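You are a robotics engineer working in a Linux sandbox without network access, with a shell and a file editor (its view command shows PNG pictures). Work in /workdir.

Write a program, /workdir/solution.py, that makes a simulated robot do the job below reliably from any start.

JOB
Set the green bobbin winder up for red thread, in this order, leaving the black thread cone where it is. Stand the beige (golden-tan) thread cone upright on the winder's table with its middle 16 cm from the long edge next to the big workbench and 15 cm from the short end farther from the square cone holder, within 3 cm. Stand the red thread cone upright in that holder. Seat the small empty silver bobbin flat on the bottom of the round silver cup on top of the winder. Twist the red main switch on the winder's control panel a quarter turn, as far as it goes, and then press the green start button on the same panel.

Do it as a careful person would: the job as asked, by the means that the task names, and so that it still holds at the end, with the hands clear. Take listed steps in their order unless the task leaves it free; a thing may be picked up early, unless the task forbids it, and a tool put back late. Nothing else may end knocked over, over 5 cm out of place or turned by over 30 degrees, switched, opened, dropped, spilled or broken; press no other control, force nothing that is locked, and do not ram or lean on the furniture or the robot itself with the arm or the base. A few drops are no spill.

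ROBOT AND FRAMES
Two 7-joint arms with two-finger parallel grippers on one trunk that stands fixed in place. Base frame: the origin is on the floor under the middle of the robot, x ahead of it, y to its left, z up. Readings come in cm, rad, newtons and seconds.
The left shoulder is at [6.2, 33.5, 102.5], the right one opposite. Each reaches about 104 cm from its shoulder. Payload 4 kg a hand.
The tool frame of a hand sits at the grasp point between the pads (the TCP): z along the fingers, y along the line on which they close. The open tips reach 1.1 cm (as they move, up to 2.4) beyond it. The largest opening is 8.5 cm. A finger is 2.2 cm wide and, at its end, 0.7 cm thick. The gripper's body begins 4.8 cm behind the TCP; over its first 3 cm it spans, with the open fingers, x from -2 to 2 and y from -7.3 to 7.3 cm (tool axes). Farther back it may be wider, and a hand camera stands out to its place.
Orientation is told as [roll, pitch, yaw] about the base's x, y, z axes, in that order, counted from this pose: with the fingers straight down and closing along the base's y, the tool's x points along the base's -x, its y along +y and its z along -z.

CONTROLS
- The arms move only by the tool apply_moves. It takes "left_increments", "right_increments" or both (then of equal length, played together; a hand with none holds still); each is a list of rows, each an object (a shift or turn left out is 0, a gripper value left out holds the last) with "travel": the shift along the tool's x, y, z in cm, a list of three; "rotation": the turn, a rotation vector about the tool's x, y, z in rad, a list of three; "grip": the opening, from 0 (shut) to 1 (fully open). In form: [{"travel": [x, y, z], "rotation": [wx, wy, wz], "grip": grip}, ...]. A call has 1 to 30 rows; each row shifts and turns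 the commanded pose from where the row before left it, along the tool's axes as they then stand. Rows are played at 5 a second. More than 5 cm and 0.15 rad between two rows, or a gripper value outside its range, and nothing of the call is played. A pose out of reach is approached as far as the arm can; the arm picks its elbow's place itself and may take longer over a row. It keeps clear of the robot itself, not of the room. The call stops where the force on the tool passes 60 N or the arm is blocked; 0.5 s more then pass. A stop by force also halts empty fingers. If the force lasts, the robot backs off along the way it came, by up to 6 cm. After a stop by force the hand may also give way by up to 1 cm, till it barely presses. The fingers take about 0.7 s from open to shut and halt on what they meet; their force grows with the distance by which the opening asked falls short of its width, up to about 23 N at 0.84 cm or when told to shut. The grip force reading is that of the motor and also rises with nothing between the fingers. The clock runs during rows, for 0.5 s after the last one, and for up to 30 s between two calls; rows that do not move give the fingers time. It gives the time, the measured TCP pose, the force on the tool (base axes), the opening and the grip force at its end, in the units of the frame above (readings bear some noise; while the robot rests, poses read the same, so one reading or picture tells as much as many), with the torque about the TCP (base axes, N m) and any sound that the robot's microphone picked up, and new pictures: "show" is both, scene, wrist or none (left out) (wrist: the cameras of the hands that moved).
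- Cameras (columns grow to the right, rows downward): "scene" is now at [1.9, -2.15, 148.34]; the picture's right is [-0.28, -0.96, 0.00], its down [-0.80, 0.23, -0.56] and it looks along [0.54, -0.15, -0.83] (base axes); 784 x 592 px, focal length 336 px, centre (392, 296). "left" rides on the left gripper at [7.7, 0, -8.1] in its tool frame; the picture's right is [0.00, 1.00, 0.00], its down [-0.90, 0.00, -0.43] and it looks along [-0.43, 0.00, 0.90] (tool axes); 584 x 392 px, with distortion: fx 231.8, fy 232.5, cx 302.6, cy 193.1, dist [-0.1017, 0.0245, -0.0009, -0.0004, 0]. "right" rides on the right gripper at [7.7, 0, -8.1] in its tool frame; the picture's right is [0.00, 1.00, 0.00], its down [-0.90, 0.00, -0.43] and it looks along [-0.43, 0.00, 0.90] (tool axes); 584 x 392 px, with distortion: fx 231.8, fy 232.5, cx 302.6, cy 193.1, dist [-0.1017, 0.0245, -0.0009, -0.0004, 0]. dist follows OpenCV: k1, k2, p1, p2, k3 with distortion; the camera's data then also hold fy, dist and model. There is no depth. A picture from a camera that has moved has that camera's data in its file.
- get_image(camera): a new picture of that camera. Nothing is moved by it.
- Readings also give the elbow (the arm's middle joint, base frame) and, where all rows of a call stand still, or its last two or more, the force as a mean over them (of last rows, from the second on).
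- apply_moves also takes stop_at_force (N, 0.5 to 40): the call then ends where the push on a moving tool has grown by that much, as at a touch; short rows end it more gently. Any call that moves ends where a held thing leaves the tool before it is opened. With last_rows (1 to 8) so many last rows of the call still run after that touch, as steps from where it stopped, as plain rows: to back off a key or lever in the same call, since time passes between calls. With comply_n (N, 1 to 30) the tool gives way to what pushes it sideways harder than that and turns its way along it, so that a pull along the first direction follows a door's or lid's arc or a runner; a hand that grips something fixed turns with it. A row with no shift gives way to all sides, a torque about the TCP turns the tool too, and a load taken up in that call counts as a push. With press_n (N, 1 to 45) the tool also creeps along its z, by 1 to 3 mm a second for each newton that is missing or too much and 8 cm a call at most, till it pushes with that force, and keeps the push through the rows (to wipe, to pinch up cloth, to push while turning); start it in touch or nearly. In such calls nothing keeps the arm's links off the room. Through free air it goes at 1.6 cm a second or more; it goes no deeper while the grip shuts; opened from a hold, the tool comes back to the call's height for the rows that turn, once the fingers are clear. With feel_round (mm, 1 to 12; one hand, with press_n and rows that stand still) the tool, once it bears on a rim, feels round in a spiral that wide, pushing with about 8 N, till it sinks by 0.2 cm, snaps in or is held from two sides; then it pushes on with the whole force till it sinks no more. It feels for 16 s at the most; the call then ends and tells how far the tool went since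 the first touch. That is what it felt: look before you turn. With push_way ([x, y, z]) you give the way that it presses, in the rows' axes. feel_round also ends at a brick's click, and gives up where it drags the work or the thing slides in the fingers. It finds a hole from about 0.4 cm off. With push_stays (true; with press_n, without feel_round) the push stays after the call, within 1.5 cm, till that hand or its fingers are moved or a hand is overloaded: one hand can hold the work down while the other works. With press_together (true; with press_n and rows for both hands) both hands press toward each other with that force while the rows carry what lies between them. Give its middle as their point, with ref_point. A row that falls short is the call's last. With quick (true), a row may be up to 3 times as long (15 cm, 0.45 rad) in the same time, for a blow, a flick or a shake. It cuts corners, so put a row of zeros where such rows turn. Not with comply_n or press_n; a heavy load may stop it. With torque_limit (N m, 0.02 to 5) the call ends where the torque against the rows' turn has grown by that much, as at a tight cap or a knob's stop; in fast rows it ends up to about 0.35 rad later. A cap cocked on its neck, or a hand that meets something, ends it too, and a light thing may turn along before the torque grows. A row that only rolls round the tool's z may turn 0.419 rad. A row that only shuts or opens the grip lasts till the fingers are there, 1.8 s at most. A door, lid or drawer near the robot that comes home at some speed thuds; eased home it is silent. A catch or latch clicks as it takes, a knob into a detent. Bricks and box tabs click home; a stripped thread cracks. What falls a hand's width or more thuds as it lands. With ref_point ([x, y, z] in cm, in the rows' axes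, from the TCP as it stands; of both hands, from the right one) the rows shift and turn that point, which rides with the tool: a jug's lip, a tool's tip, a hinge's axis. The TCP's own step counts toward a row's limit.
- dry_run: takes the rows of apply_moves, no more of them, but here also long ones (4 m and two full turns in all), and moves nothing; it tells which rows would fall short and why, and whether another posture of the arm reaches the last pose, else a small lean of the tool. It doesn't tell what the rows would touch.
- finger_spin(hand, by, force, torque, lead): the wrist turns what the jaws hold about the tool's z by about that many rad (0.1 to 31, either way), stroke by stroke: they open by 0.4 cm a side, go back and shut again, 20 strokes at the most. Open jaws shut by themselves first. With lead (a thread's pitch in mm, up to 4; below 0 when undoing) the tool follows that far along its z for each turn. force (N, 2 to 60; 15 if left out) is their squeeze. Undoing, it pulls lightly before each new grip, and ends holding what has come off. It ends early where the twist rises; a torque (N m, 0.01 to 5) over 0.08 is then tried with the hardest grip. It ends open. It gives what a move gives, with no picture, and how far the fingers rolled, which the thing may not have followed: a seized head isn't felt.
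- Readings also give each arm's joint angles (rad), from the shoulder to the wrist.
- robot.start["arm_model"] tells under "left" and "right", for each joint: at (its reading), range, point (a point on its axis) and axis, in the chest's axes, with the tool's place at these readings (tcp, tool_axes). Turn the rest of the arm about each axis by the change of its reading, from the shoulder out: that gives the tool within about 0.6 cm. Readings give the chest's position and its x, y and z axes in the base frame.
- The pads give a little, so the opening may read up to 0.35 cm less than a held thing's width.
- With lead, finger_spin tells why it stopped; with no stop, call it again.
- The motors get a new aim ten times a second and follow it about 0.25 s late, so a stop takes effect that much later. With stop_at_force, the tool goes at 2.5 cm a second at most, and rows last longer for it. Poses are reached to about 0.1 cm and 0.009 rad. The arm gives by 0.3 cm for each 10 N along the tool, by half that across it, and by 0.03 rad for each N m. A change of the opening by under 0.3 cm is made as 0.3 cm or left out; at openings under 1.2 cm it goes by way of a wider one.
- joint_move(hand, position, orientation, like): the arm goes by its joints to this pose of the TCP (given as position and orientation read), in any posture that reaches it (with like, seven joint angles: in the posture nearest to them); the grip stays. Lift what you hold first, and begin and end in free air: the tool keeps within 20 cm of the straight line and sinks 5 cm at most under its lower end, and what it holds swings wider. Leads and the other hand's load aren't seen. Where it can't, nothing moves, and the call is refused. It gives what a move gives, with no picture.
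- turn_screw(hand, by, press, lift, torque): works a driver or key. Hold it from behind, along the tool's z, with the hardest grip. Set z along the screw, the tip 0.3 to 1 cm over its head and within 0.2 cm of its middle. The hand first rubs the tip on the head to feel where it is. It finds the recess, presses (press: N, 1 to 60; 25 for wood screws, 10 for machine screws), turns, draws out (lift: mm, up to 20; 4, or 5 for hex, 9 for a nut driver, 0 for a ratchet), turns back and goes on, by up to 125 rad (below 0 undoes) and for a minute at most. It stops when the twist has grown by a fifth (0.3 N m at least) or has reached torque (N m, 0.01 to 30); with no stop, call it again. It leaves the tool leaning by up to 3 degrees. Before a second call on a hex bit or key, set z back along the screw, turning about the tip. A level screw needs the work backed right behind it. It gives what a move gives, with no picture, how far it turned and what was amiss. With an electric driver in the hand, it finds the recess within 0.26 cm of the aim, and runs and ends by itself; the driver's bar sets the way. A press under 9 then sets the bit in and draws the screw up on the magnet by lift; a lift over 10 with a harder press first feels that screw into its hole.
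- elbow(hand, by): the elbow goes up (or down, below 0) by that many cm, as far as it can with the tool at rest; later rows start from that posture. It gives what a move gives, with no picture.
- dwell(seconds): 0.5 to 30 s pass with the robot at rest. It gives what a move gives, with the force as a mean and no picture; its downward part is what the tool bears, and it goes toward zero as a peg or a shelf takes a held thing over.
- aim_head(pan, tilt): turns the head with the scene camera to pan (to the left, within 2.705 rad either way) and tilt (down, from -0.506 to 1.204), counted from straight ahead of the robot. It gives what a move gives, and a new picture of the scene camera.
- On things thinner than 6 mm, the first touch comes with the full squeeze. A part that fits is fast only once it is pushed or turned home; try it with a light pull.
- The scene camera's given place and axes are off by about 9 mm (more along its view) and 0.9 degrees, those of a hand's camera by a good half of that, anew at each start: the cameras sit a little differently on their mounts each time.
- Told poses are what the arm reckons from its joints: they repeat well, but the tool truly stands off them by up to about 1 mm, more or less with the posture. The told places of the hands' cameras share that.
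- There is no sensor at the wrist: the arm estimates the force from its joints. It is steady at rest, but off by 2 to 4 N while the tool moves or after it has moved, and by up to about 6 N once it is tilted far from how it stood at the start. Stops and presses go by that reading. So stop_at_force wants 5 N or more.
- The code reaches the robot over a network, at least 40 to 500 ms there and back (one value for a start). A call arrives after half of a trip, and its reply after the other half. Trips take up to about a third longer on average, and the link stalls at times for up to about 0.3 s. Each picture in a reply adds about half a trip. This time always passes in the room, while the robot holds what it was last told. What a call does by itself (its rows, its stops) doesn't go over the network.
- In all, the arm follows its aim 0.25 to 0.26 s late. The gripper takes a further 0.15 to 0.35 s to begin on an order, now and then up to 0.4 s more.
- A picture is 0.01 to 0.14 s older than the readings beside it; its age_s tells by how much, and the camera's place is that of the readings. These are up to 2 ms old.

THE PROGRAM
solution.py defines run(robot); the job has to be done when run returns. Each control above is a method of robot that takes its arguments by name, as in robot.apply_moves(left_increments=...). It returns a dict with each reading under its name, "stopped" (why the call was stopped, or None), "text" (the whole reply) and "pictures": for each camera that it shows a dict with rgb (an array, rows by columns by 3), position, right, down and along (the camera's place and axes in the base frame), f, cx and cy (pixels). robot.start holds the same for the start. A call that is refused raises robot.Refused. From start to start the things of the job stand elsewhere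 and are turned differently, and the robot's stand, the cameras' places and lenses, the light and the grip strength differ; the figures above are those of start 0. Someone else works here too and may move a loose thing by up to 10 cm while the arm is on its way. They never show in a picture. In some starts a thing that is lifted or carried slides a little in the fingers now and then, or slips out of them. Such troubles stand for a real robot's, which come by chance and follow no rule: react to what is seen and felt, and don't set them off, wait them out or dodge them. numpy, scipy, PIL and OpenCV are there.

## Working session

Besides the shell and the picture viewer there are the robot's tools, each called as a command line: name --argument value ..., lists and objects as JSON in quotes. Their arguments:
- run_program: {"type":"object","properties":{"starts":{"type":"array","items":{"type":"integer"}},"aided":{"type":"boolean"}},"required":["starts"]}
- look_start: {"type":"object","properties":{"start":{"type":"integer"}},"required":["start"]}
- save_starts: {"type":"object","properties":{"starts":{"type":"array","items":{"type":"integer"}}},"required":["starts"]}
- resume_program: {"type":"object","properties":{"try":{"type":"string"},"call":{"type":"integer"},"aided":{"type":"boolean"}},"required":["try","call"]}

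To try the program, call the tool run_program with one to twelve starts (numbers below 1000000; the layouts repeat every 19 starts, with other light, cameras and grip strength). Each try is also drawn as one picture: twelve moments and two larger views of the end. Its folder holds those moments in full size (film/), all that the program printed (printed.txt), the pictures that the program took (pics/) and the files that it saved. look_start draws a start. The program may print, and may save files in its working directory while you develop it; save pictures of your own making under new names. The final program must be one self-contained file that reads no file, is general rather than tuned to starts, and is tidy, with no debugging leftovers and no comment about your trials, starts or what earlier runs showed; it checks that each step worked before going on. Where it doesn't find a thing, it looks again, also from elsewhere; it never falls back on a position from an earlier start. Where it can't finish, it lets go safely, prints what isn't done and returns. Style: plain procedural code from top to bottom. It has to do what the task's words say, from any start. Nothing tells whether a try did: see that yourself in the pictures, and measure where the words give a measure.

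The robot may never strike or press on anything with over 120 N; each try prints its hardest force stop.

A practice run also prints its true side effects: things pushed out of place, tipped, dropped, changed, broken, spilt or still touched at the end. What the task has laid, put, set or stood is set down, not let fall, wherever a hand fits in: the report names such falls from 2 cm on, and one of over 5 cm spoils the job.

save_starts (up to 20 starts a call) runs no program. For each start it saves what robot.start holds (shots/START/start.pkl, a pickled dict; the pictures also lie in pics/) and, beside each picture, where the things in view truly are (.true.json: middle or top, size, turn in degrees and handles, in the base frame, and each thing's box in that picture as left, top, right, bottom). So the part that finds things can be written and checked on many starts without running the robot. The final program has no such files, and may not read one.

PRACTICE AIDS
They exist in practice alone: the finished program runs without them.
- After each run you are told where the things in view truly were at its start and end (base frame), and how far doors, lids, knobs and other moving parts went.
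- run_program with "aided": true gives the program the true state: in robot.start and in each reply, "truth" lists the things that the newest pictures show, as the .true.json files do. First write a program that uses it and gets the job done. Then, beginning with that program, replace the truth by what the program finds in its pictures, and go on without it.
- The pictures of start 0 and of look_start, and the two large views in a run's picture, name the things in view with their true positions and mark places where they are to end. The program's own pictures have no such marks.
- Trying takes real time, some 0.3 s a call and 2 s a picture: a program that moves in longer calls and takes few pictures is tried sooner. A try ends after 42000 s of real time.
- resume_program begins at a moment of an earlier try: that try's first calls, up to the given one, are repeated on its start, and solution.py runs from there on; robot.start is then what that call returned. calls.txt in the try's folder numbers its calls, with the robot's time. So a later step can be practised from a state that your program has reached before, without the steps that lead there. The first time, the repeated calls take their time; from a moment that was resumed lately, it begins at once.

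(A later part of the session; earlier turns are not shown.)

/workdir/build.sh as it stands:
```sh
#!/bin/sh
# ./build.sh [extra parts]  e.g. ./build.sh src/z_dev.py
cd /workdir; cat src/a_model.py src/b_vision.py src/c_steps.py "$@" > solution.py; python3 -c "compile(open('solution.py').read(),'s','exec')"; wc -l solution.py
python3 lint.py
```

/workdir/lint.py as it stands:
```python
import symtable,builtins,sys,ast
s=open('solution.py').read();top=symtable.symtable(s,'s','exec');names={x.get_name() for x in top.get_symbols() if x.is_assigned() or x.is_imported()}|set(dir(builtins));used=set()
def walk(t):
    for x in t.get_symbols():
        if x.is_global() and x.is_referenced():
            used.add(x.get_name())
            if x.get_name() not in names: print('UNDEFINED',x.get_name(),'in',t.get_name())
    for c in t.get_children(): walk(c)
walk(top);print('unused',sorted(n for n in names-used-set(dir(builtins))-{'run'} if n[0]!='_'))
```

```bash
cd /workdir && cat src/b_vision.py
```

```text
# ---------------------------------------------------------------- pictures

# Ranges of hue (degrees), saturation and brightness in a picture that is balanced for white.
ANY = (-999, 999)
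COLOURS = {"red": ((-18, 16), (0.5, 9), (0.19, 9)), "beige": ((22, 48), (0.28, 0.8), (0.2, 9)),
           "yellow": ((32, 60), (0.66, 9), (0.25, 9)), "green": ((112, 162), (0.5, 9), (0.15, 9)),
           "olive": ((45, 110), (0.11, 0.52), (0.12, 0.85)), "black": (ANY, (-9, 0.6), (-9, 0.2)),
           "dark": (ANY, (-9, 0.3), (-9, 0.47)), "pale": (ANY, (-9, 0.22), (0.7, 9))}


def colour_maps(rgb):
    """For each colour, how surely each pixel has it, from 0 to 1; also its shade and how bluish it is."""
    hsv = cv2.cvtColor(cv2.GaussianBlur(rgb, (0, 0), 0.7), cv2.COLOR_RGB2HSV)
    hsv[..., 0] = (hsv[..., 0] + 60) % 360 - 60
    maps = {}
    for colour, ranges in COLOURS.items():
        low, high = np.float32(ranges).T
        maps[colour] = np.clip(0.5 + np.minimum(hsv - low, high - hsv) / np.float32([8, 0.14, 0.14]), 0, 1).min(2)
    red, green, blue = np.log(rgb + 0.1).transpose(2, 0, 1)
    return {**maps, "silver": 1 - maps["olive"], "shade": red, "tint": blue - (red + green) / 2}


def take_view(job, camera):
    """A new picture without distortion, with its colours, its camera's pose and where the robot hides the room."""
    picture = job["robot"].get_image(camera=camera)["pictures"][camera]
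    rgb = np.float32(picture["rgb"])
    darkest = rgb.min(2)
    white = job["whites"].setdefault(camera, rgb[darkest >= np.percentile(darkest, 88)].mean(0))
    lens = np.array([[picture["f"], 0, picture["cx"]], [0, picture.get("fy", picture["f"]), picture["cy"]], [0, 0, 1]])
    wider = lens + [[0, 0, 32], [0, 0, 20], [0, 0, 0]]
    size = (rgb.shape[1] + 64, rgb.shape[0] + 40)
    sources = cv2.initUndistortRectifyMap(lens, np.float64(picture.get("dist", [0] * 5)), None, wider, size, cv2.CV_32F)
    told = shift(*picture["position"])
    told[:3, :3] = np.transpose([picture["right"], picture["down"], picture["along"]])
    view = {"camera": camera, "told": told, "lens": wider,
            "rgb": cv2.remap(rgb / white, *sources, cv2.INTER_LINEAR, borderMode=cv2.BORDER_REPLICATE)}
    view.update(colour_maps(view["rgb"]))

    columns, rows = np.meshgrid(np.arange(0.5, size[0], 2), np.arange(0.5, size[1], 2))
    rays = unit(np.dstack([columns, rows, np.ones_like(rows)]) @ np.linalg.inv(wider).T)
    free = np.ones(rows.shape, bool)
    for hand, arm in job["arms"].items():
        middles, radii = arm_balls(arm, joints(job, hand)[None], job["now"][hand + "_width"])
        for middle, radius in zip(carry_points(np.linalg.inv(camera_pose(job, view)), middles[0]), radii + 0.5):
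            if middle @ middle > (radius + 2) ** 2:
                free &= rays @ middle < np.sqrt(middle @ middle - radius ** 2)
    view["free"] = cv2.resize(np.float32(free), size) * cv2.remap(np.ones_like(darkest), *sources, cv2.INTER_LINEAR)
    return view


def camera_pose(job, view):
    return view["told"] @ job["mounts"][view["camera"]]


def project(job, view, points):
    seen = carry_points(np.linalg.inv(camera_pose(job, view)), points) @ view["lens"].T
    return np.where(seen[..., 2:] > 1, seen[..., :2] / np.maximum(seen[..., 2:], 1), -999)


def sample(image, pixels):
    return map_coordinates(image, [pixels[..., 1], pixels[..., 0]], order=1)


def in_sight(job, view, points, without=()):
    """Which of the points the picture shows, with neither the robot, the winder nor a loose thing in front."""
    rays = unit(camera_pose(job, view)[:3, 3] - points)
    gaps = distance_to(winder_solids(job["table"]) + thing_solids(job, without),
                       points + np.arange(1.2, 40, 1.2)[:, None, None] * rays)
    return (gaps.min(0) > 0) & (sample(view["free"], project(job, view, points)) > 0.9)


# ---------------------------------------------------------------- matching shapes

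def rings(*circles):
    """Points on circles about z, each given as (radius, height)."""
    angles = np.linspace(0, 2 * np.pi, 32, endpoint=False)
    return np.array([(r * np.cos(a), r * np.sin(a), z) for r, z in circles for a in angles])


def lattice(*axes):
    return np.stack(np.meshgrid(*axes, indexing="ij"), -1).reshape(-1, len(axes)).astype(float)


def flat_poses(rows):
    """Poses for rows of x, y and a turn about z."""
    poses = np.tile(np.eye(4), (len(rows), 1, 1))
    poses[:, :3, :3] = Rotation.from_rotvec(rows * [0, 0, 1]).as_matrix()
    poses[:, :2, 3] = rows[:, :2]
    return poses


def spread(poses, points):
    """The points as carried by each of the poses."""
    return points @ np.swapaxes(poses[:, :3, :3], 1, 2) + poses[:, None, :3, 3]


# The colour of each part, points whose hull is its outline, and how far off that outline its edge may be.
THREAD = rings((3.4, 1.2), (2.58, 10.85))
LOOKS = {"beige": ("beige", THREAD, 0.25), "red": ("red", THREAD, 0.25), "black": ("black", THREAD, 0.3),
         "bobbin": ("metal", rings((1.25, 0.0), (1.25, 1.4)), 0.06), "cup": ("silver", rings((3.65, 0.3), (3.7, 0.7)), 0.17),
         "plate": ("yellow", lattice((-3.1, 3.1), (-3.1, 3.1), (0.1,)), 0.13),
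         "button": ("green", rings((1.22, -0.6), (1.22, 0)), 0.1),
         "holder": ("dark", lattice((-5.85, 5.85), (-5.85, 5.85), (-0.5, 0.8)), 0.2)}
LANDMARKS = {"plate": PANEL, "button": PANEL @ shift(*BUTTON), "cup": shift(*CUP), "holder": shift(*HOLDER)}


def hull_edges(job, view, name, pose):
    """60 points around a part's outline in its own frame, and the way the outline runs there in the picture."""
    corners = LOOKS[name][1]
    pixels = project(job, view, carry_points(pose, corners))
    hull = cv2.convexHull(np.float32(pixels), returnPoints=False)[:, 0]
    hull = np.r_[hull, hull[0]]
    sides = np.diff(pixels[hull], axis=0)
    lengths = np.r_[0, np.cumsum(np.linalg.norm(sides, axis=1))]
    places = (np.arange(60) + 0.5) / 60 * lengths[-1]
    points = np.transpose([np.interp(places, lengths, axis) for axis in corners[hull].T])
    return points, sides[np.searchsorted(lengths, places) - 1]


def spool_edges(job, view, name, pose):
    """The same for the bobbin's two flanges and its core, where they are neither hidden nor seen end on."""
    eye = carry_points(np.linalg.inv(pose), camera_pose(job, view)[:3, 3])
    flanges = rings((1.25, 0.06), (1.25, 1.34))
    core = lattice((-0.42, 0, 0.42), np.linspace(0.25, 1.15, 5)) @ [unit(np.cross([0, 0, 1], eye)), [0, 0, 1]]
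    points, ways = np.vstack([flanges, core]), np.vstack([np.cross([0, 0, 1], flanges), core * [0, 0, 1]])
    crossings = points + (eye - points) * (np.clip(eye[2], 0.06, 1.34) - points[:, 2:]) / (eye[2] - points[:, 2:] + 1e-9)
    runs = np.subtract(*(project(job, view, carry_points(pose, points + far * unit(ways))) for far in (0.01, 0)))
    lengths = np.linalg.norm(runs, axis=1)
    shown = (np.hypot(*crossings.T[:2]) > 1.2) & (lengths > 0.4 * lengths.max())
    return points[shown], runs[shown]


def outline(job, view, name, pose):
    """The points of a part's edges that are in sight, in its own frame, with their normals in the picture."""
    if (project(job, view, carry_points(pose, LOOKS[name][1])) == -999).any():
        return np.zeros((0, 3)), np.zeros((0, 2))
    points, ways = (spool_edges if name == "bobbin" and not upright(pose) else hull_edges)(job, view, name, pose)
    seen = in_sight(job, view, carry_points(pose, points), [name])
    return points[seen], unit(ways[seen, ::-1] * [1, -1])


def edge_strength(view, colour, pixels, normals, blur, pose):
    """How clearly the colour ends at these pixels, up to 1.

    Bare metal has any kind of edge, and glints on an upright rim. Lying flat, it is bluer than the table.
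    """
    def drop(image, ways):
        return sum(weight * (sample(image, pixels - far * blur * ways) - sample(image, pixels + far * blur * ways))
                   for far, weight in ((0.5, 0.24), (1.0, 0.34), (1.5, 0.27), (2.0, 0.15)))

    def contrast(ways):
        if upright(pose):
            return drop(view["shade"], ways) ** 2
        before, middle, behind = (sample(view["shade"], pixels + far * blur * ways) for far in (-1.4, 0, 1.4))
        return np.maximum(drop(view["shade"], ways) ** 2, 0.5 * (2 * middle - before - behind) ** 2)

    if colour != "metal":
        return drop(view[colour], normals)
    across, along = contrast(normals), contrast(normals[:, ::-1] * [1, -1])
    strength = (across - along) / (across + along + 0.06 ** 2)
    on_table = pose[2, 3] < TABLE_HEIGHT + 0.3
    return 0.65 * strength + 0.35 * np.tanh(drop(view["tint"], normals) / 0.025) if on_table else strength


def middle_of(name, pose):
    return carry_points(pose, LOOKS[name][1].mean(0))


def best_nudge(job, views, name, pose, axes, nudges, step):
    """Try nudges, about step apart and given in these axes at the part's middle, for the best fit of its outline.

    Gives the fit (1 is perfect), the new pose, and how many whole outlines' worth of the part are in sight.
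    """
    colour, _, slack = LOOKS[name]
    frame = shift(*middle_of(name, pose))
    frame[:3, :3] = axes
    poses, strengths = frame @ nudges @ np.linalg.inv(frame) @ pose, []
    for view in views:
        points, normals = outline(job, view, name, pose)
        scale = view["lens"][0, 0] / np.linalg.norm(frame[:3, 3] - view["told"][:3, 3])
        strengths.append(edge_strength(view, colour, project(job, view, spread(poses, points)), normals,
                                       max(1.1, scale * max(0.7 * step, slack)), pose))
    strengths = np.concatenate(strengths, 1)
    if strengths.shape[1] < 20:
        return 0.0, pose, 0.0
    return strengths.mean(1).max(), poses[strengths.mean(1).argmax()], strengths.shape[1] / 60


def match(job, views, name, pose, reach, axes=np.eye(3), turning=False, finest=0.04):
    """Slide a part along the first two axes, by up to about reach, till its outline fits the pictures best."""
    size = np.ptp(LOOKS[name][1], axis=0).max()
    step = min(reach / 3, size / 17)
    while True:
        steps = step * np.arange(-round(reach / step), round(reach / step) + 1)
        nudges = flat_poses(lattice(steps, steps, steps[1:-1] * 2 / size if turning else [0]))
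        fit, pose, seen = best_nudge(job, views, name, pose, axes, nudges, step)
        if step < finest or not seen:
            return fit, pose, seen
        reach, step = 1.2 * step, 0.4 * step


# ---------------------------------------------------------------- finding the winder

def rough_table(job, view):
    """The table's pose that best explains the colours in a picture, and how well it does, up to 1."""
    body = lattice(np.arange(-20, 12, 3), np.arange(-6, 13, 3), np.arange(2, 16, 4))
    top = lattice(np.linspace(-38, 38, 14), np.linspace(-20, 20, 9), (0,))
    winder = winder_solids(np.eye(4))
    parts = [("olive", 0.45, body[distance_to(winder, body) < -0.5]), ("pale", 0.35, top[distance_to(winder, top) > 2]),
             ("dark", 0.15, HOLDER + rings((5.3, 0))[::2]), ("red", 0.05, carry_points(PANEL, rings((0.7, 1.5))[::8]))]

    def fits(rows):
        poses = shift(z=TABLE_HEIGHT) @ flat_poses(rows)
        return sum(weight * sample(view[colour], project(job, view, spread(poses, points))).mean(1)
                   for colour, weight, points in parts)

    places = lattice(np.arange(-60, 130, 4), np.arange(-130, 130, 4), (TABLE_HEIGHT + 5,))
    around = places[:, None] + lattice(np.arange(-9, 10, 3), np.arange(-9, 10, 3), (0,))
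    near_pale = sample(view["pale"], project(job, view, places[:, None] + rings((19, -5)))).mean(1)
    likely = np.argsort(-sample(view["olive"], project(job, view, around)).mean(1) * (0.2 + near_pale))[:80]
    rows = (places[likely, None] * [1, 1, 0] + lattice([0], [0], np.radians(np.arange(0, 360, 10)))).reshape(-1, 3)
    for kept, step in ((200, 2.0), (100, 1.5), (40, 1.0), (10, 0.5), (5, 0.25)):
        rows = (rows[np.argsort(-fits(rows))[:kept], None] + step * lattice(*[(-1, 0, 1)] * 3) * [1, 1, 0.03]).reshape(-1, 3)
    return fits(rows).max(), shift(z=TABLE_HEIGHT) @ flat_poses(rows)[fits(rows).argmax()]


def fit_table(job):
    """Fit the table's pose, and how each camera sits on its mount, to all sightings of the landmarks."""
    cameras = list(job["mounts"])

    def unpack(x):
        mounts = {camera: shift(*part[:3]) @ turn(*part[3:]) for camera, part in zip(cameras, x[3:].reshape(-1, 6))}
        return job["table"] @ flat_poses(x[None, :3])[0], mounts

    doubts = np.r_[5, 5, 0.1, np.outer([2 if camera == "scene" else 1 for camera in cameras], [0.4] * 3 + [0.008] * 3).ravel()]

    def misses(x):
        table, mounts = unpack(x * doubts)
        rows = [x]
        for camera, told, point, ray in job["sightings"]:
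            seen = carry_points(np.linalg.inv(told @ mounts[camera]) @ table, point)
            rows.append(np.cross(seen, ray) / (0.05 + 0.002 * np.linalg.norm(seen)))
        return np.concatenate(rows)

    job["table"], job["mounts"] = unpack(least_squares(misses, np.zeros(len(doubts)), loss="soft_l1", f_scale=2).x * doubts)


def sight_landmarks(job, view, reach):
    """Correct the table's pose by the landmarks that the picture shows within reach of their places. Gives their number."""
    earlier = job["sightings"]
    for within in (reach, 0.8):
        new, eye = [], camera_pose(job, view)
        for name, place in LANDMARKS.items():
            fit, pose, seen = match(job, [view], name, job["table"] @ place, within, eye[:3, :3])
            if fit > 0.5 and seen > 0.55:
                new.append((view["camera"], view["told"], place[:3, 3], unit((np.linalg.inv(eye) @ pose)[:3, 3])))
        job["sightings"] = earlier + new
        fit_table(job)
    return len(new)


def find_table(job):
    """Look for the winder's table with the head, turning it as far as needed."""
    best, (pan, tilt) = 0.6, job["now"]["head pan, tilt"]
    for head in [None, (pan, tilt - 0.25), (0.0, 0.9), (-0.8, 0.9), (0.8, 0.9), (-1.6, 0.9), (1.6, 0.9)]:
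        if head:
            job["now"] = job["robot"].aim_head(pan=head[0], tilt=head[1])
        view = take_view(job, "scene")
        fit, table = rough_table(job, view)
        if fit > best:
            best, job["table"], job["sightings"] = fit, table, []
            sight_landmarks(job, view, 2.0)
        if best > 0.73:
            break
    return "table" in job


def look(job, camera):
    """A new picture, which also serves to correct the table's pose."""
    view = take_view(job, camera)
    known = sum(sighting[0] == camera for sighting in job["sightings"])
    sight_landmarks(job, view, 1.2 if known > 5 else 2.0 if known > 1 or camera == "scene" else 4.5)
    return view


def view_from(job, eye, target):
    """Put the hand's camera near the eye point, looking at the target; both are in the table frame."""
    line, poses, costs = np.subtract(target, eye), [], []
    for swing, rise, roll in itertools.product((-0.5, -0.25, 0, 0.25, 0.5), (-0.2, 0, 0.2), (-0.7, 0, 0.7)):
        yaw, tilt = np.arctan2(line[1], line[0]) + swing, np.arctan2(np.hypot(*line[:2]), -line[2]) + rise
        camera = shift(*target) @ pointing(yaw, tilt) @ turn(z=np.pi / 2 + roll) @ shift(z=-np.linalg.norm(line))
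        poses.append(job["table"] @ camera @ turn(x=-0.12) @ np.linalg.inv(HAND_CAMERA))
        costs.append(4 * abs(swing) + 8 * abs(rise) + 2 * abs(roll))
    hand = job["hand"]
    q, which = postures(job["arms"][hand], np.array(poses), (-0.7, -0.35, 0.0, 0.35, 0.7))
    if not len(q):
        return False
    cost, gap = posture_cost(job, hand, q, FULL_OPENING, obstacles(job, hand))
    return go_to_best(job, hand, q, np.where(gap > 3, cost + np.array(costs)[which], np.inf))


# ---------------------------------------------------------------- finding the loose things

# Eye points and targets of the hand's camera. The later ones are used only while something is missing.
VIEWPOINTS = [((-22, -26, 32), (-10, -3, 4)), ((4, -26, 32), (-6, -3, 4)), ((-2, -10, 44), (12, -3, 0)),
              ((4, 6, 38), (24, -2, 0)), ((-8, -20, 30), (2, -14, 0)), ((-14, 20, 42), (0, 14, 0)),
              ((-32, -8, 38), (-24, -4, 0))]
ON_SIDE = {name: shift(z=2.92) @ turn(y=np.radians(95.3)) @ shift(z=-6.4) for name in SHAPES}
ON_SIDE["bobbin"] = shift(z=1.25) @ turn(y=np.pi / 2) @ shift(z=-0.7)


def upright(pose):
    return pose[2, 2] > 0.9


def flat_gap(a, b):
    """The level distance between two poses."""
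    return np.linalg.norm((a - b)[..., :2, 3], axis=-1)


def ground(places):
    """The height of what a thing stands on at these places of the table frame."""
    x, y = places[..., 0], places[..., 1]
    return np.select([np.hypot(x - CUP[0], y - CUP[1]) < 3.5, (abs(x - HOLDER[0]) < 6) & (abs(y - HOLDER[1]) < 6),
                      (-22 < x) & (x < 11.7) & (-6.9 < y) & (y < 13.2)], [CUP[2], HOLDER[2], 3.0], 0.0)


def resting_poses(job, name, on_side):
    """A fine grid of the ways in which a thing may rest on the table or the winder."""
    small = name == "bobbin"
    step = 0.6 if small else 2.0 if on_side else 1.0
    headings = np.radians(np.arange(0, 360, 20)) if on_side and not small else [0]
    rows = lattice(*(np.arange(-half, half + 0.1, step) for half in TABLE_HALF), headings)
    poses = flat_poses(rows)
    poses[:, 2, 3] = ground(rows)
    poses = job["table"] @ poses @ (ON_SIDE[name] if on_side else np.eye(4))
    middles = spread(poses, LOOKS[name][1].mean(0, keepdims=True))[:, 0]
    free = distance_to(winder_solids(job["table"]) + thing_solids(job, [name]) * small, middles) > 0.5
    return poses[free & ~(small & (np.abs(rows[:, :2] - HOLDER[:2]).max(1) < 6.8))]


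def cone_likeness(job, views, name, poses):
    """For each pose, how much more of the cone's colour lies within its outline than around it."""
    inside, around = rings((2.8, 2), (2.4, 6), (2, 10))[::5], rings((5.5, -1), (5.5, 6), (4.5, 13))[::5]
    total, seen = 0, 0
    for view in views:
        within, outside = (project(job, view, spread(poses, points)) for points in (inside, around))
        colour = view[name] * view["free"]
        total = total + sample(colour, within).mean(1) - 0.8 * sample(colour, outside).mean(1)
        seen = seen + sample(view["free"] * (1 - view["beige" if name == "red" else "red"]), within).mean(1)
    return total / (seen + 0.5)


def bobbin_likeness(job, views, poses, on_side):
    """For each pose, how much a patch of the bobbin's size stands out as shaded metal: bluish if flat, else dark."""
    inside = (rings((0.3, 0), (0.7, 0.55), (0.7, -0.55)) if on_side else rings((0.4, 0.7), (0.95, 0.7), (0.95, -0.4)))[::3]
    around = (rings((3.0, -0.65)) if on_side else rings((2.3, -0.7), (2.9, -0.7)))[::2]
    middles, total, seen = spread(poses, np.array([[0, 0, 0.7]])), 0, 0
    for view in views:
        within, outside = (project(job, view, middles + points) for points in (inside, around))
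        shade, tint = (cv2.GaussianBlur(view[part], (0, 0), 0.8) for part in ("shade", "tint"))
        plain = np.clip((0.3 - np.abs(tint - 0.08)) / 0.08, 0, 1) * view["silver"]
        dark, dim, bright = np.percentile(sample(shade, within), (20, 40, 80), axis=1)
        if on_side:
            apart = np.maximum(np.tanh((sample(shade, outside) - dim[:, None]) / 0.25), 1 - sample(plain, outside))
            alike = sample(plain, within).mean(1) * np.sort(apart, 1)[:, :8].mean(1)
        else:
            plain *= np.clip((shade + 1.15) / 0.35, 0, 1)
            bare = sample(plain, outside)
            bluer = np.median(sample(tint, within), 1) - (sample(tint, outside) * bare).sum(1) / (bare.sum(1) + 0.01)
            setting = np.clip((bare + sample(view["olive"], outside)).mean(1) / 0.7, 0, 1)
            alike = sample(plain, within).mean(1) ** 4 * setting * np.tanh(bluer / 0.06)
        nearness = np.minimum(1, 40 / np.linalg.norm(middles[:, 0] - view["told"][:3, 3], axis=1))
        weight = nearness * in_sight(job, view, middles[:, 0] + [0, 0, 0.7], ["bobbin"])
        total, seen = total + weight * alike * np.tanh((bright - dark) / 0.15), seen + weight
    return total / (seen + 0.3) - 0.25 * on_side


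def match_cone(job, views, name, pose, reach):
    """Match a cone near this pose. It may also lean on something, if that fits clearly better."""
    flat = free = match(job, views, name, pose, reach, turning=not upright(pose))
    if 0.2 < flat[0] < 0.8:
        for step in (0.6, 0.5, 0.4, 0.3, 0.25, 0.2, 0.15, 0.1):
            nudges = np.array([shift(*row[:3]) @ turn(*row[3:] / 5) for row in step * lattice(*[(-1, 0, 1)] * 5)])
            free = best_nudge(job, views, name, free[1], free[1][:3, :3], nudges, step)
    floor = carry_points(free[1], rings((3.5, 0), (2.5, 10.8)))[:, 2].min() - TABLE_HEIGHT
    return free if free[0] > max(flat[0] + 0.15, 0.55) and -0.6 < floor < 4.2 else flat


def match_bobbin(job, views, name, pose, reach):
    """Match the bobbin near this pose, flat or on its rim. A flat one has to fit clearly better to count as flat."""
    place = carry_points(np.linalg.inv(job["table"]), middle_of(name, pose))
    foot = job["table"] @ shift(*place[:2], ground(place))
    rough = sorted((match(job, views, name, foot @ turn(z=heading) @ ON_SIDE[name], reach, finest=0.2)
                    for heading in np.radians(np.arange(0, 180, 20))), key=lambda found: -found[0])
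    choices = [(0.0, match(job, views, name, found[1], 0.3, turning=True)) for found in rough[:2]]
    choices.append((-0.06, match(job, views, name, pose if upright(pose) else foot, reach)))
    if not upright(pose):
        choices.append((0.08, match(job, views, name, pose, 0.4, turning=True)))
    return max(choices, key=lambda choice: choice[0] + choice[1][0])[1]


def match_thing(job, views, name, pose, reach):
    return (match_bobbin if name == "bobbin" else match_cone)(job, views, name, pose, reach)


def locate(job, views, name, least):
    """Search the whole table for a thing, and note its pose if that fits the pictures at least so well."""
    found, small = [], name == "bobbin"
    for on_side in (False, True):
        poses = resting_poses(job, name, on_side)
        likeness = bobbin_likeness(job, views, poses, on_side) if small else cone_likeness(job, views, name, poses)
        guesses = [(job["table"] @ shift(*CUP), 0.4, 1.8)] if small and not on_side else []
        while len(guesses) < 6:
            guesses.append((poses[likeness.argmax()], likeness.max(), 1.1 if small else 1.8))
            likeness[flat_gap(poses, guesses[-1][0]) < 3] = -9
        for guess, like, reach in guesses:
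            fit, pose, seen = match_thing(job, views, name, guess, reach)
            misses = sum(flat_gap(pose, empty) < 1.5 and upright(pose) == upright(empty) for empty in job["missed"][name])
            doubt = (1.0 if upright(pose) else 0.9) * 0.6 ** misses
            found.append((fit * np.clip(like / 0.45, 0, 1.2) * seen / (seen + 0.3) * doubt, pose))
    score, pose = max(found, key=lambda entry: entry[0])
    if score > least:
        job["things"][name] = pose
    return score > least


def survey(job):
    """Look the table over from more and more sides till no thing is missing."""
    views = []
    for viewpoint in VIEWPOINTS:
        if view_from(job, *viewpoint):
            views.append(look(job, job["hand"]))
        last = viewpoint is VIEWPOINTS[-1]
        if len(views) > 2 or views and last:
            overview = [look(job, "scene")]
            for name in [name for name in SHAPES if name not in job["things"]]:
                locate(job, views + overview * (name in ("beige", "red")), name, 0.12 if last else 0.36)
            if len(job["things"]) == len(SHAPES):
                return


def forget(job, name):
    """Have the thing searched for anew, with less trust in the place where it was thought to be."""
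    if name in job["things"]:
        job["missed"][name].append(job["things"].pop(name))


def confirm(job, name):
    """Measure a thing anew from where the hand is. If it isn't about where it was thought to be, forget its pose."""
    known = job["things"][name]
    for _ in range(2):
        fit, pose, seen = match_thing(job, [look(job, job["hand"])], name, known, 2.3)
        if fit > (0.56 if flat_gap(pose, known) > 0.8 else 0.38 if upright(pose) else 0.3):
            job["things"][name] = pose
            return True
    forget(job, name)
    return False


def others_moved(job, name):
    """Check that the other loose things are where they were, and note the new places of those that aren't."""
    views = [look(job, job["hand"]), look(job, "scene")]
    moved = False
    for other, known in list(job["things"].items()):
        near = views[:1] if other == "bobbin" else views
        fit, _, seen = match(job, near, other, known, 0.9)
        if other != name and seen > 0.5 and fit < 0.35 and locate(job, near, other, 0.48):
            moved |= flat_gap(job["things"][other], known) > 1
    return moved
```

```bash
cd /workdir && cat src/c_steps.py
```

```text
# ---------------------------------------------------------------- planning a pick and a carry

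YAWS = np.radians(np.arange(0, 360, 15))
OTHER_FACE = shift(z=1.4) @ turn(x=np.pi)


def grip_widths(name):
    """The opening on the way to the thing, and about the one that holds it."""
    return (3.7, 2.5) if name == "bobbin" else (FULL_OPENING, 5.8)


def bobbin_grasps(on_side):
    """Grasps across the bobbin's rim with a cost for each; a bobbin on its side may also be taken by its faces."""
    rolls = (0, np.pi) if on_side else (0,)
    for tilt, yaw, short, roll in itertools.product(np.radians([0, 10, 20, 30, 42, 52, 65]), YAWS, (0.0, 0.4), rolls):
        middle = turn(z=yaw) @ shift(-short, 0, 0.2 + 1.1 * np.sin(tilt) + 0.8 * np.cos(tilt))
        yield middle @ pointing(0, tilt) @ turn(z=roll) @ shift(z=0.8 - tip_reach(2.5)), 4 * tilt ** 2 + 4 * short
    for yaw, depth, roll in itertools.product(YAWS, (0.6, 0.0), (-np.pi / 2, np.pi / 2)) if on_side else []:
        yield shift(z=0.7) @ pointing(yaw, np.pi / 2) @ turn(z=roll) @ shift(z=depth - tip_reach(1.4)), 2 - 3 * depth


def cone_grasps(on_side):
    """Grasps across the cone's thread with a cost for each."""
    if on_side:
        for tilt, yaw, roll, short in itertools.product(np.radians(np.arange(28, 150, 11)), YAWS, (0, np.pi), (0.6, 1.3)):
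            yield shift(z=6.5 + 1.5 * np.cos(tilt)) @ pointing(yaw, tilt) @ turn(z=roll) @ shift(z=-short), 4 * short
    else:
        for tilt, yaw in itertools.product(np.radians([35, 45, 55, 63, 71]), YAWS):
            yield shift(z=8.0) @ pointing(yaw, tilt), 4 * (tilt - 0.9) ** 2


def tips_clear(name, pose, tools):
    """In which of the tool poses the fingertips keep off what a thing at this pose rests on."""
    tips = [(x, side * (width / 2 + 0.7), tip_reach(width))
            for x in (-1.1, 1.1) for side in (-1, 1) for width in grip_widths(name)]
    floor = max(TABLE_HEIGHT, pose[2, 3] - (0 if upright(pose) else ON_SIDE[name][2, 3]))
    return spread(tools, np.array(tips))[..., 2].min(1) > floor + 0.15


def grasps_on(name, pose):
    """The tool poses, in the thing's own frame, by which it may be taken, and a cost for each."""
    grasps, costs = map(np.array, zip(*(bobbin_grasps if name == "bobbin" else cone_grasps)(not upright(pose))))
    steepness = np.ones(len(grasps)) if upright(pose) else -(pose @ grasps)[:, 2, 2]
    good = (steepness > 0.4) & tips_clear(name, pose, pose @ grasps)
    return grasps[good], (costs + 4 * (1 - steepness))[good]


def stand_off(name, poses, on_side=False):
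    """Where the hand waits before it closes in on a thing, and where it goes after letting go."""
    return poses @ shift(z=-11) if name == "bobbin" or on_side else shift(z=7) @ poses @ shift(z=-6)


def lifted(job, name, poses):
    """Where the hand goes first with the thing: straight up, or backward with a bobbin that lies close to the panel."""
    room = distance_to(winder_solids(job["table"]), job["things"][name][:3, 3] + [0, 0, 7])
    return poses @ shift(z=-4) if name == "bobbin" and room < 4.2 else shift(z=3) @ poses


def load_balls(name, hold):
    """Balls around the held thing, with room to spare, in the tool frame."""
    if name == "bobbin":
        return np.array([[*carry_points(hold, (0, 0, 0.7)), 2.0]])
    return np.c_[carry_points(hold, [*rings((2.4, 1))[::4], (0, 0, 4), (0, 0, 9.5)]), [2.4] * 8 + [4.8, 4.3]]


def poses_at(job, place, attitude=np.eye(4)):
    """A thing's poses on this place of the table frame, turned in every way about its own axis."""
    return np.array([job["table"] @ shift(*place) @ attitude @ turn(z=yaw) for yaw in YAWS])


def low_route(job, name, start, end):
    """The corners of a way between two poses that leads around tall things, over bare table and away from its edges."""
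    table, radius, solids = job["table"], SHAPES[name][0][0], obstacles(job, job["hand"], [name])
    cells = lattice(*(np.arange(-half, half + 1) for half in TABLE_HALF), [0])
    low, high = (distance_to(solids, carry_points(table, cells + [0, 0, z])) - radius for z in (0.5, 10))
    margin = (TABLE_HALF - np.abs(cells[:, :2])).min(1) - radius
    risk = 1 + 2 * (low < 0.5) + 40 * np.exp(-np.maximum(high - 1, 0) / 0.7) + 12 * np.exp(-np.maximum(margin, 0) / 1.5)
    risk = risk.reshape(np.int32(2 * TABLE_HALF + 1)).T
    stops = np.vstack([carry_points(np.linalg.inv(table), [start[:3, 3], end[:3, 3]])[:, :2],
                       lattice(np.arange(-33, 34, 3), np.arange(-17, 18, 2))])
    legs = stops[None] - stops[:, None]
    mean_risk = np.mean([sample(risk, np.clip(stops[:, None] + part * legs + TABLE_HALF, 0, 2 * TABLE_HALF))
                         for part in np.linspace(0.01, 0.99, 40)], 0)
    nexts = dijkstra(mean_risk * np.linalg.norm(legs, axis=2) + 10, indices=1, return_predecessors=True)[1]
    route = [nexts[0]]
    while route[-1] != 1:
        route.append(nexts[route[-1]])
    return [carry_points(table, (*stops[stop], 0))[:2] for stop in route[:-1]]


def carry_poses(name, starts, ends, holds, corners, height):
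    """For rows of tool poses at both ends: the poses that take the thing past the corners at this height, turning evenly."""
    middles = spread(holds, LOOKS[name][1].mean(0, keepdims=True))[:, 0, :, None]
    first, last = ((poses[:, :2, :3] @ middles)[..., 0] + poses[:, :2, 3] for poses in (starts, ends))
    places = np.stack(np.broadcast_arrays(first, *corners, last))
    covered = np.cumsum(np.linalg.norm(np.diff(places, axis=0, prepend=places[:1]), axis=2) + 1e-6, 0) - 1e-6
    way = []
    for place, part in zip(places, covered / covered[-1]):
        poses = starts.copy()
        poses[:, :3, :3] = Rotation.from_rotvec(turn_between(starts, ends) * part[:, None]).as_matrix() @ starts[:, :3, :3]
        poses[:, :2, 3] = place - (poses[:, :2, :3] @ middles)[..., 0]
        poses[:, 2, 3] = TABLE_HEIGHT + height + np.linalg.inv(holds)[:, 2, 3]
        way.append(poses)
    return way


def plan_carry(job, name, q, holds, costs, goals, least):
    """From postures with the thing in the hand, the cheapest way to set it down in one of the goal poses, or None.

    Gives the posture's index and the tool poses to pass through, of which the last sets the thing down.
    """
    hand, arm = job["hand"], job["arms"][job["hand"]]
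    wide, width = grip_widths(name)
    solids = obstacles(job, hand, [name])
    placed = solids + [drum(goals[0], *part) for part in SHAPES[name]]
    source = np.repeat(np.arange(len(q)), len(goals))
    starts, ends = forward(arm, q)[2][source], (goals @ np.linalg.inv(holds)[:, None]).reshape(-1, 4, 4)
    end_q, which = postures(arm, ends, (-0.6, 0.0, 0.6))
    if not len(end_q):
        return None
    cost, gap = posture_cost(job, hand, end_q, wide, solids)
    guess = np.full(len(ends), np.inf)
    np.minimum.at(guess, which, np.where((gap > least) & tips_clear(name, goals[0], ends[which]), cost, np.inf))
    effort = costs[source] + 0.6 * np.linalg.norm(turn_between(starts, ends), axis=1)
    order = np.argsort(guess + effort)[:np.isfinite(guess).sum()]
    route = low_route(job, name, starts[0] @ holds[0], goals[0])
    lowest = 6.0 if name == "bobbin" else 7.0
    for rank in range(0, min(len(order), 400), 80):
        chosen, best, plan = order[rank:rank + 80], np.inf, None
        end, held = ends[chosen], holds[source[chosen]]
        load = np.array([load_balls(name, hold) for hold in held])
        for corners, height in ((route, lowest), (route, 10.0), (route, 15.0), ([], 20.0)):
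            if best < (guess + effort)[chosen[0]] + 0.6 * height:
                break
            way = carry_poses(name, starts[chosen], end, held, corners, height)
            at, total = follow(job, hand, q[source[chosen]], way[:1], width, solids)
            at, total = follow(job, hand, at, way[1:], width, solids, load, total, least)
            at, total = follow(job, hand, at, [end], width, solids, None, total, least)
            total = follow(job, hand, at, [stand_off(name, end)], wide, placed, None, total, least)[1]
            total += effort[chosen] + 0.6 * height
            k = total.argmin()
            if total[k] < best:
                best, plan = total[k], (source[chosen[k]], [poses[k] for poses in way + [end]])
        if plan:
            return plan
    return None


def plan_pick(job, name, goals):
    """A posture at the stand-off and a grasp, in the thing's frame, by which it can be taken to a goal, or None."""
    hand, arm = job["hand"], job["arms"][job["hand"]]
    wide, width = grip_widths(name)
    grasps, liking = grasps_on(name, job["things"][name])
    poses = job["things"][name] @ grasps
    q, which = postures(arm, stand_off(name, poses, not upright(job["things"][name])))
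    if not len(q):
        return None
    at, cost = follow(job, hand, q, [poses[which]], wide, obstacles(job, hand))
    at, cost = follow(job, hand, at, [lifted(job, name, poses[which])], width, obstacles(job, hand, [name]), None, cost)
    cost += liking[which] + 0.5 * np.abs(q - joints(job, hand)).max(1)
    order = np.argsort(cost)[:np.isfinite(cost).sum()]
    kept = np.concatenate([order[which[order] == k][:2] for k in range(len(grasps))])
    for _ in range(3):
        holds = np.linalg.inv(grasps[which[kept]])
        plan = len(kept) and plan_carry(job, name, at[kept], holds, cost[kept], goals, PLANNED_GAP)
        if not plan:
            break
        best = kept[plan[0]]
        if joint_route(job, hand, q[best]) is not None:
            return q[best], grasps[which[best]]
        kept = kept[np.abs(q[kept] - q[best]).max(1) > 0.6]
    return None


def free_places(job, name):
    """A few places on the bare table with room around them, away from the beige cone's place; the nearest first."""
    places = lattice(np.arange(-31, 32, 2), np.arange(-13, 14, 2), [0])
    room = distance_to(obstacles(job, job["hand"], [name]), carry_points(job["table"], places + [0, 0, 1.5]))
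    room = np.minimum(room, np.linalg.norm(places - BEIGE_PLACE, axis=1) - 5)
    chosen = []
    while len(chosen) < 4 and room.max() > 5.5:
        chosen.append(places[room.argmax()])
        room[np.linalg.norm(places - chosen[-1], axis=1) < 9] = 0
    here = (np.linalg.inv(job["table"]) @ job["things"][name])[:3, 3]
    return sorted(chosen, key=lambda place: np.linalg.norm(place - here))


# ---------------------------------------------------------------- moving the loose things

def back_off(job, pose):
    """Draw the hand back to the pose, going on once more if a touch stops it."""
    return not go_straight(job, pose, 2.0) or not go_straight(job, pose, 1.0)


def rise(job):
    """Take the empty hand up to above the cones' tops, by the way with most room."""
    hand = job["hand"]
    pose = job["aim"][hand]
    lack = TABLE_HEIGHT + 20 - pose[2, 3]
    if lack > 0.5:
        ups = np.array([pose @ shift(z=-back * lack) for back in (0.3, 0.0, 0.7, 1.2)])
        ups[:, 2, 3] = pose[2, 3] + lack
        solids = winder_solids(job["table"]) + room_solids(job["table"]) + thing_solids(job)
        back_off(job, ups[follow(job, hand, np.tile(joints(job, hand), (4, 1)), [ups], opening(job), solids)[1].argmin()])


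def holding(job, name):
    least, most = (1.0, 3.0) if name == "bobbin" else (4.8, 7.0)
    return least < opening(job) < most and job["now"][job["hand"] + "_finger_force"] > 6


def rests_at(job, name, pose, within, slant=0.14):
    """Whether the thing was last seen this near to the pose, with its axis no more than slant off."""
    seen = job["things"].get(name)
    return seen is not None and flat_gap(seen, pose) < within and seen[:3, 2] @ pose[:3, 2] > np.cos(slant)


def pick_up(job, name, q, grasp):
    """Close in on the thing, looking twice on the way, and lift it. If that fails, the hand ends empty and clear."""
    wide = grip_widths(name)[0]
    if abs(opening(job) - wide) > 0.4:
        set_opening(job, wide)
    planned = job["things"][name]
    if not go_to_best(job, job["hand"], q[None], np.zeros(1)) or others_moved(job, name):
        return False
    if not confirm(job, name) or not rests_at(job, name, planned, 1.2, 0.25):
        return False
    planned = job["things"][name]
    away = stand_off(name, planned @ grasp, not upright(planned))
    near = line_of_poses(away, planned @ grasp, 0.5, 1)[-7 if name == "bobbin" else -13]
    arrived = not go_straight(job, away) and not go_straight(job, near)
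    if arrived and confirm(job, name) and rests_at(job, name, planned, 0.8, 0.25):
        pose = job["things"][name] @ grasp
        if not go_straight(job, pose, 0.4, stop_at_force=9):
            job["hold"], job["held width"] = np.linalg.inv(grasp), set_opening(job, 0)
            if holding(job, name):
                go_straight(job, lifted(job, name, pose), 1.0)
                return True
            set_opening(job, wide)
        forget(job, name)
    back_off(job, away)
    return False


def track_load(job, name):
    """Note where the held thing is. Gives how far a cone has slid since the last time, which its taper tells."""
    slide = 0.0
    if name != "bobbin" and holding(job, name):
        slide = (job["held width"] - opening(job)) / CONE_TAPER
        job["hold"], job["held width"] = job["hold"] @ shift(z=-slide), opening(job)
    job["things"][name] = job["aim"][job["hand"]] @ job["hold"]
    return slide


def carry(job, name, choices):
    """Take the held thing to above the first choice of goals that can be reached. Gives the goal pose, or None."""
    track_load(job, name)
    for _ in range(5):
        q, hold = joints(job, job["hand"]), job["hold"]
        plans = (plan_carry(job, name, q[None], hold[None], np.zeros(1), goals, LEAST_GAP) for goals in choices)
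        plan = holding(job, name) and next(filter(None, plans), None)
        if not plan:
            break
        *way, end = plan[1]
        for pose in way:
            stopped = go_straight(job, pose, 2.0)
            if track_load(job, name) > 1.0 or stopped or not holding(job, name) or others_moved(job, name):
                break
        else:
            return end @ hold
    return None


def straight_below(job, name):
    """Where a thing comes to rest if it goes straight down."""
    pose = job["things"][name]
    place = np.linalg.inv(job["table"]) @ pose
    return shift(z=ground(place[:3, 3]) - place[2, 3] + (0 if upright(pose) else ON_SIDE[name][2, 3])) @ pose


def set_down(job, name, pose):
    """Lower the held thing till it touches, let go and look. Tells whether it was let go resting at the pose."""
    hand, end = job["hand"], job["aim"][job["hand"]].copy()
    end[2, 3] = (pose @ np.linalg.inv(job["hold"]))[2, 3]
    if holding(job, name):
        go_straight(job, shift(z=-1.2) @ end, 0.25, stop_at_force=6)
    gently = holding(job, name) and job["aim"][hand][2, 3] - end[2, 3] < (0.6 if name == "bobbin" else 1.5)
    set_opening(job, grip_widths(name)[0])
    job["things"][name] = pose
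    back_off(job, stand_off(name, end if gently else job["aim"][hand]))
    return confirm(job, name) and gently and rests_at(job, name, pose, 1.3)


def move_thing(job, name, goals):
    """Pick the thing up and set it down in one of the goal poses. Tells whether that worked; None if there is no way."""
    plan = plan_pick(job, name, goals)
    if plan is None and name == "bobbin" and not upright(job["things"][name]):
        job["things"][name] = job["things"][name] @ OTHER_FACE
        plan = plan_pick(job, name, goals)
    if plan is None:
        return None
    origin = job["things"][name]
    if not pick_up(job, name, *plan):
        return False
    elsewhere = [origin[None]] + [poses_at(job, place) for place in free_places(job, name)]
    pose = carry(job, name, [goals] + elsewhere)
    if not set_down(job, name, straight_below(job, name) if pose is None else pose):
        return False
    return True if rests_at(job, name, goals[0], 1.3) else None


def make_way(job, name, goals):
    """Put the thing, or one that isn't placed yet, on a free place so that the job can go on. Tells whether it could."""
    def leads_on(mover, poses, onward):
        return plan_pick({**job, "things": {**job["things"], mover: poses[0]}}, name, onward) is not None

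    fallen = not upright(job["things"][name])
    others = [other for other in PLACES if other != name and other in job["things"] and other not in job["done"]]
    for mover in [name] + others:
        for place in free_places(job, mover):
            poses = poses_at(job, place)
            helps = (fallen and mover == name
                     or flat_gap(poses[0], job["things"][mover]) > 4 and leads_on(mover, poses, goals))
            if helps and move_thing(job, mover, poses) is not None:
                return True
    for place, heading in itertools.product(free_places(job, name), YAWS[::3]) if fallen else []:
        poses = poses_at(job, place, turn(z=heading) @ ON_SIDE[name])
        if leads_on(name, poses, poses_at(job, place)) and move_thing(job, name, poses) is not None:
            return True
    return False


def change_hands(job):
    rise(job)
    park(job, job["hand"])
    job["hand"] = "left" if job["hand"] == "right" else "right"
    if all(sighting[0] != job["hand"] for sighting in job["sightings"]):
        survey(job)


def bring(job, name, place, leeway):
    """Stand the thing on its place, or up to leeway off it to keep away from a neighbour. Starts over after a mishap."""
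    dead_ends = 0
    for _ in range(16):
        if len(job["things"]) < len(SHAPES):
            rise(job)
            survey(job)
        if name not in job["things"]:
            return False
        others = [np.linalg.inv(job["table"]) @ pose for other, pose in job["things"].items() if other != name]
        away = min([place - pose[:3, 3] for pose in others], key=np.linalg.norm, default=place) * [1, 1, 0]
        goals = poses_at(job, place + unit(away) * np.clip(13 - np.linalg.norm(away), 0, leeway))
        placed = move_thing(job, name, goals)
        if placed:
            return True
        if placed is None and not make_way(job, name, goals):
            dead_ends += 1
            if dead_ends == 5:
                break
            if dead_ends % 2 == 0:
                change_hands(job)
            forget(job, name)
    return False


def still_placed(job, name):
    """Whether a thing is still where it was put. In doubt, it is searched for anew."""
    place, leeway = PLACES[name]
    if not rests_at(job, name, job["table"] @ shift(*place), leeway + 1.6):
        job["things"].pop(name, None)
        rise(job)
        survey(job)
    return rests_at(job, name, job["table"] @ shift(*place), leeway + 1.6)


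# ---------------------------------------------------------------- the control panel

def facing_panel(job, x, y, depth, roll):
    """The tool square on to the panel, its shut fingertips depth above the point (x, y) of it."""
    return job["table"] @ PANEL @ shift(x, y, depth + tip_reach(0.6)) @ turn(z=roll + np.pi / 2) @ turn(x=np.pi)


def go_to_panel(job, corners, width):
    """Take a hand to the first of these poses, in a posture from which it can go on through the others."""
    for _ in job["arms"]:
        hand = job["hand"]
        q = postures(job["arms"][hand], corners[0][None], np.linspace(-1.2, 1.2, 13))[0]
        set_opening(job, width)
        if len(q) and go_to_best(job, hand, q, follow(job, hand, q, corners[1:], width, surroundings(job, hand))[1]):
            return True
        change_hands(job)
    return False


def switch_is_on(job):
    """Whether the hand's camera shows the ends of the switch's bar where they are when it is on."""
    view = look(job, job["hand"])
    ends = lattice((-0.3, 0.3), (-1.85, 1.85), (3.3,))
    on, off = (sample(view["red"], project(job, view, carry_points(job["table"] @ PANEL @ turn(z=angle), ends))).mean()
               for angle in (SWITCH_ON, SWITCH_OFF))
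    return on > off + 0.2


def twist_switch(job):
    """Turn the switch's bar till it stops. It lags behind the hand by as much as it pries the fingers apart."""
    path = [(10, SWITCH_OFF), (1.7, SWITCH_OFF), (1.7, SWITCH_ON - 0.5), (10, SWITCH_ON)]
    if not go_to_panel(job, [facing_panel(job, 0, 0, *corner) for corner in path], 3.6):
        return False
    lags, reached = np.radians(np.arange(46)), 0.0
    for _ in range(3):
        for depth in (10, 4.5):
            go_straight(job, facing_panel(job, 0, 0, depth, SWITCH_OFF - reached))
            look(job, job["hand"])
        turned = [reached]
        blocked = go_straight(job, facing_panel(job, 0, 0, 1.7, SWITCH_OFF - reached), 0.4, stop_at_force=9)
        if not blocked and 0.7 < set_opening(job, 0) < 2.6:
            for angle in np.radians([40, 75, *range(87, 130, 6)]):
                if angle > reached:
                    go_straight(job, facing_panel(job, 0, 0, 1.7, SWITCH_OFF - angle), step_turn=0.08)
                    turned.append(angle - np.interp(opening(job), 1.2 / np.cos(lags) + 2.2 * np.tan(lags), lags))
                if len(turned) > 3 and turned[-1] - turned[-3] < 0.07:
                    break
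        set_opening(job, 3.6)
        back_off(job, job["aim"][job["hand"]] @ shift(z=-3))
        back_off(job, facing_panel(job, 0, 0, 10, SWITCH_ON))
        if switch_is_on(job) and max(turned) > 1.4:
            return True
        reached = max(turned) if max(turned) < 1.4 else 0.0
    return False


def press_button(job):
    """Push the button in by small steps, till just after it clicks."""
    def above(height):
        return facing_panel(job, *BUTTON[:2], BUTTON[2] + height, 0)

    if not go_to_panel(job, [above(8), above(-0.5)], 0.0):
        return False
    hand, clicked = job["hand"], False
    for _ in range(2):
        look(job, hand)
        go_straight(job, above(1.0))
        rest = np.array(job["now"][hand + "_wrist_force"])
        for height in np.arange(0.4, -2.2, -0.15):
            stopped = go_straight(job, above(height))
            enough = clicked or stopped or np.linalg.norm(job["now"][hand + "_wrist_force"] - rest) > 45
            clicked |= "click" in job["now"].get("heard", "")
            if enough:
                break
        back_off(job, above(8))
        if clicked:
            break
    return clicked


# ---------------------------------------------------------------- the job

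def work(job):
    """Take the steps in their order. Till the winder runs, a thing that has left its place is brought back."""
    park(job, "left")
    for _ in range(2 * len(STEPS)):
        step = next(step for step in STEPS if step not in job["done"])
        if step in PLACES:
            worked = bring(job, step, *PLACES[step])
        else:
            worked = twist_switch(job) if step == "switch" else press_button(job)
        if worked:
            job["done"].append(step)
        if not worked or step == "button":
            break
        if all(name in job["done"] for name in PLACES):
            rise(job)
            view_from(job, *VIEWPOINTS[2])
            others_moved(job, None)
        job["done"] = [done for done in job["done"] if done not in PLACES or still_placed(job, done)]
    rise(job)


def run(robot):
    hands = ("left", "right")
    job = {"robot": robot, "now": robot.start, "hand": "right", "done": [],
           "arms": {hand: read_arm(robot.start, hand) for hand in hands},
           "aim": {hand: tool_pose(robot.start, hand) for hand in hands},
           "mounts": {camera: np.eye(4) for camera in ("scene", *hands)}, "whites": {}, "sightings": [],
           "things": {}, "missed": {name: [] for name in SHAPES}}
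    if find_table(job):
        work(job)
    left_over = [words for step, words in STEPS.items() if step not in job["done"]]
    print("Not done: " + "; ".join(left_over) if left_over else "All done")
```

```bash
cd /workdir && cat src/z_dev.py; cat sp.sh; cat tr.py; cat show.py; ls runs
```

```text
import pickle as _pickle, time as _time
_run=run
class _Spy:
    def __init__(s,r): s.r=r; s.start=r.start; s.Refused=r.Refused; s.log=[('start',{},r.start)]; s.f=open('spy.txt','w'); s.truth=[]
    def __getattr__(s,n):
        def call(**k):
            try: o=getattr(s.r,n)(**k)
            except s.r.Refused as e:
                print(len(s.log),n,'REFUSED',str(e)[:150]); print(len(s.log),n,'REFUSED',e,file=s.f); raise
            c=dict(o); c['pictures']={a:{**p,'rgb':cv2.imencode('.png',p['rgb'])[1].tobytes()} for a,p in (o.get('pictures') or {}).items()}
            s.log.append((n,k,c))
            h='left' if 'left_increments' in k or k.get('hand')=='left' or k.get('camera')=='left' else 'right'
            ex={a:b for a,b in o.items() if not a.startswith(('left','right','chest','head','text','pictures','truth','time_s','stop'))}
            rows=k.get(h+'_increments')
            if n=='get_image': s.truth=o.get('truth',[]); print('#%d image'%(len(s.log)-1),k['camera'],file=s.f)
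            else:
                print(f"#{len(s.log)-1} {n[:5]} {h[0]}{len(rows) if rows else ''} t{o.get('time_s')} {o.get(h+'_position')} F{o.get(h+'_wrist_force')} w{o.get(h+'_width')} g{o.get(h+'_finger_force')}",(o.get('stopped') or '')[:90],ex or '',file=s.f,flush=True)
                if (o.get('stopped') and k.get('stop_at_force')!=6) or 'thud' in str(o.get('heard')): print('#%d'%(len(s.log)-1),(o.get('stopped') or '')[:70],o.get('heard',''))
            return o
        return call
def _trace(n):
    f=globals()[n]
    def w(job,*a,**k):
        o=f(job,*a,**k); s=job['robot']
        if n=='match': s.m=o; return o
        name=next((x for x in a if isinstance(x,str)),''); t=f"   {n} {name} -> {o if o is None or isinstance(o,(bool,np.bool_)) else '..'}"
        if n=='confirm': t+=f' fit {s.m[0]:.2f} seen {s.m[2]:.1f}'
        if n in('confirm','locate') and name in job['things']:
            P=job['things'][name]; c=carry_points(P,(0,0,.7 if name=='bobbin' else 6.4)); t+=f" at {carry_points(np.linalg.inv(job['table']),c).round(1)} up{P[2,2]:.0f}"
            d=[np.linalg.norm(c-x['centre']) for x in s.truth if x['name']==('bobbin' if name=='bobbin' else 'thread cone')]
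            if d: t+=f' err {min(d):.2f}'
        if n!='others_moved' or o: print(t,file=s.f,flush=True)
        if ((n=='others_moved')==bool(np.any(o)) and not(n=='locate' and name in job['things'])) or n=='make_way': print('#%d'%(len(s.log)-1),t.strip())
        return o
    globals()[n]=w
for _n in('match','confirm','locate','others_moved','move_thing','make_way','change_hands','switch_is_on','view_from','carry','still_placed'): _trace(_n)
def run(robot):
    spy=_Spy(robot); t=_time.process_time()
    try: _run(spy)
    finally:
        _pickle.dump(spy.log,open('log.pkl','wb')); print('cpu',round(_time.process_time()-t))
#!/bin/bash
awk -v a="#$2" -v b="#$3" '$1==a{p=1} $1==b{p=0} p' /workdir/runs/$1/spy.txt | grep -v "image\|locate black -> False\|view_from" | cut -c1-140
from data import *
g=load(['a_model']);globals().update(g)
for r,i,log in runs('runs/'+sys.argv[1]):
    Ti=np.linalg.inv(true_table(g,i));a,b=map(int,sys.argv[2:4]);last=None
    for k,(n,kw,o) in enumerate(log):
        if n!='get_image': now=o;continue
        if a<=k<=b and kw['camera']!='scene':
            P=tool_pose(now,kw['camera']);c=[t for t in o['truth'] if t['name']==(sys.argv[4] if len(sys.argv)>4 else 'thread cone')]
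            if c:
                t=min(c,key=lambda t:np.linalg.norm(t['centre']-P[:3,3]));print(k,'tcp',carry_points(Ti,P[:3,3]).round(1),'thing',carry_points(Ti,t['centre']).round(1),'tilt',t['tilt'],'in tool',carry_points(np.linalg.inv(P),t['centre']).round(1))
from data import *
g=load(['a_model','b_vision']);globals().update(g)
want=list(map(int,sys.argv[2].split(',')));both=len(sys.argv)>3;ims=[]
for r,i,log in runs('runs/'+sys.argv[1]):
    job=new_job(g,log[0][2]);job['table']=true_table(g,i)
    for k,(n,kw,o) in enumerate(log):
        if n!='get_image': job['now']=o;continue
        if k in want or kw['camera'] not in job['whites']:
            job['robot'].reply=o;v=take_view(job,kw['camera'])
        if k in want:
            for m in [bgr(v)]+[paint(v)]*both:
                if kw['camera']=='scene':
                    x,y=project(job,v,job['table'][:3,3]).astype(int);m=cv2.resize(m[y-130:y+140,x-202:x+203],(648,432))
                ims.append(cv2.putText(m,str(k),(5,25),0,.8,(255,0,255),2))
mosaic(ims,2 if both or len(ims)<5 else 3,'v/a.png')
002_start0
003_start10
003_start14
003_start7
004_start0
005_start0
006_start1
006_start12
006_start17
006_start18
006_start3
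006_start6
006_start7
006_start9
007_start0
007_start18
007_start7
007_start9
008_start0
008_start18
008_start9
009_start20
009_start21
009_start22
009_start23
009_start24
009_start25
009_start26
009_start27
009_start28
009_start29
010_start40
010_start48
010_start52
010_start54
011_start57
011_start61
011_start68
011_start72
011_start83
012_start101
012_start107
012_start111
012_start98
```

```bash
cd /workdir && ./build.sh src/z_dev.py
```

```text
1445 solution.py
unused []
```

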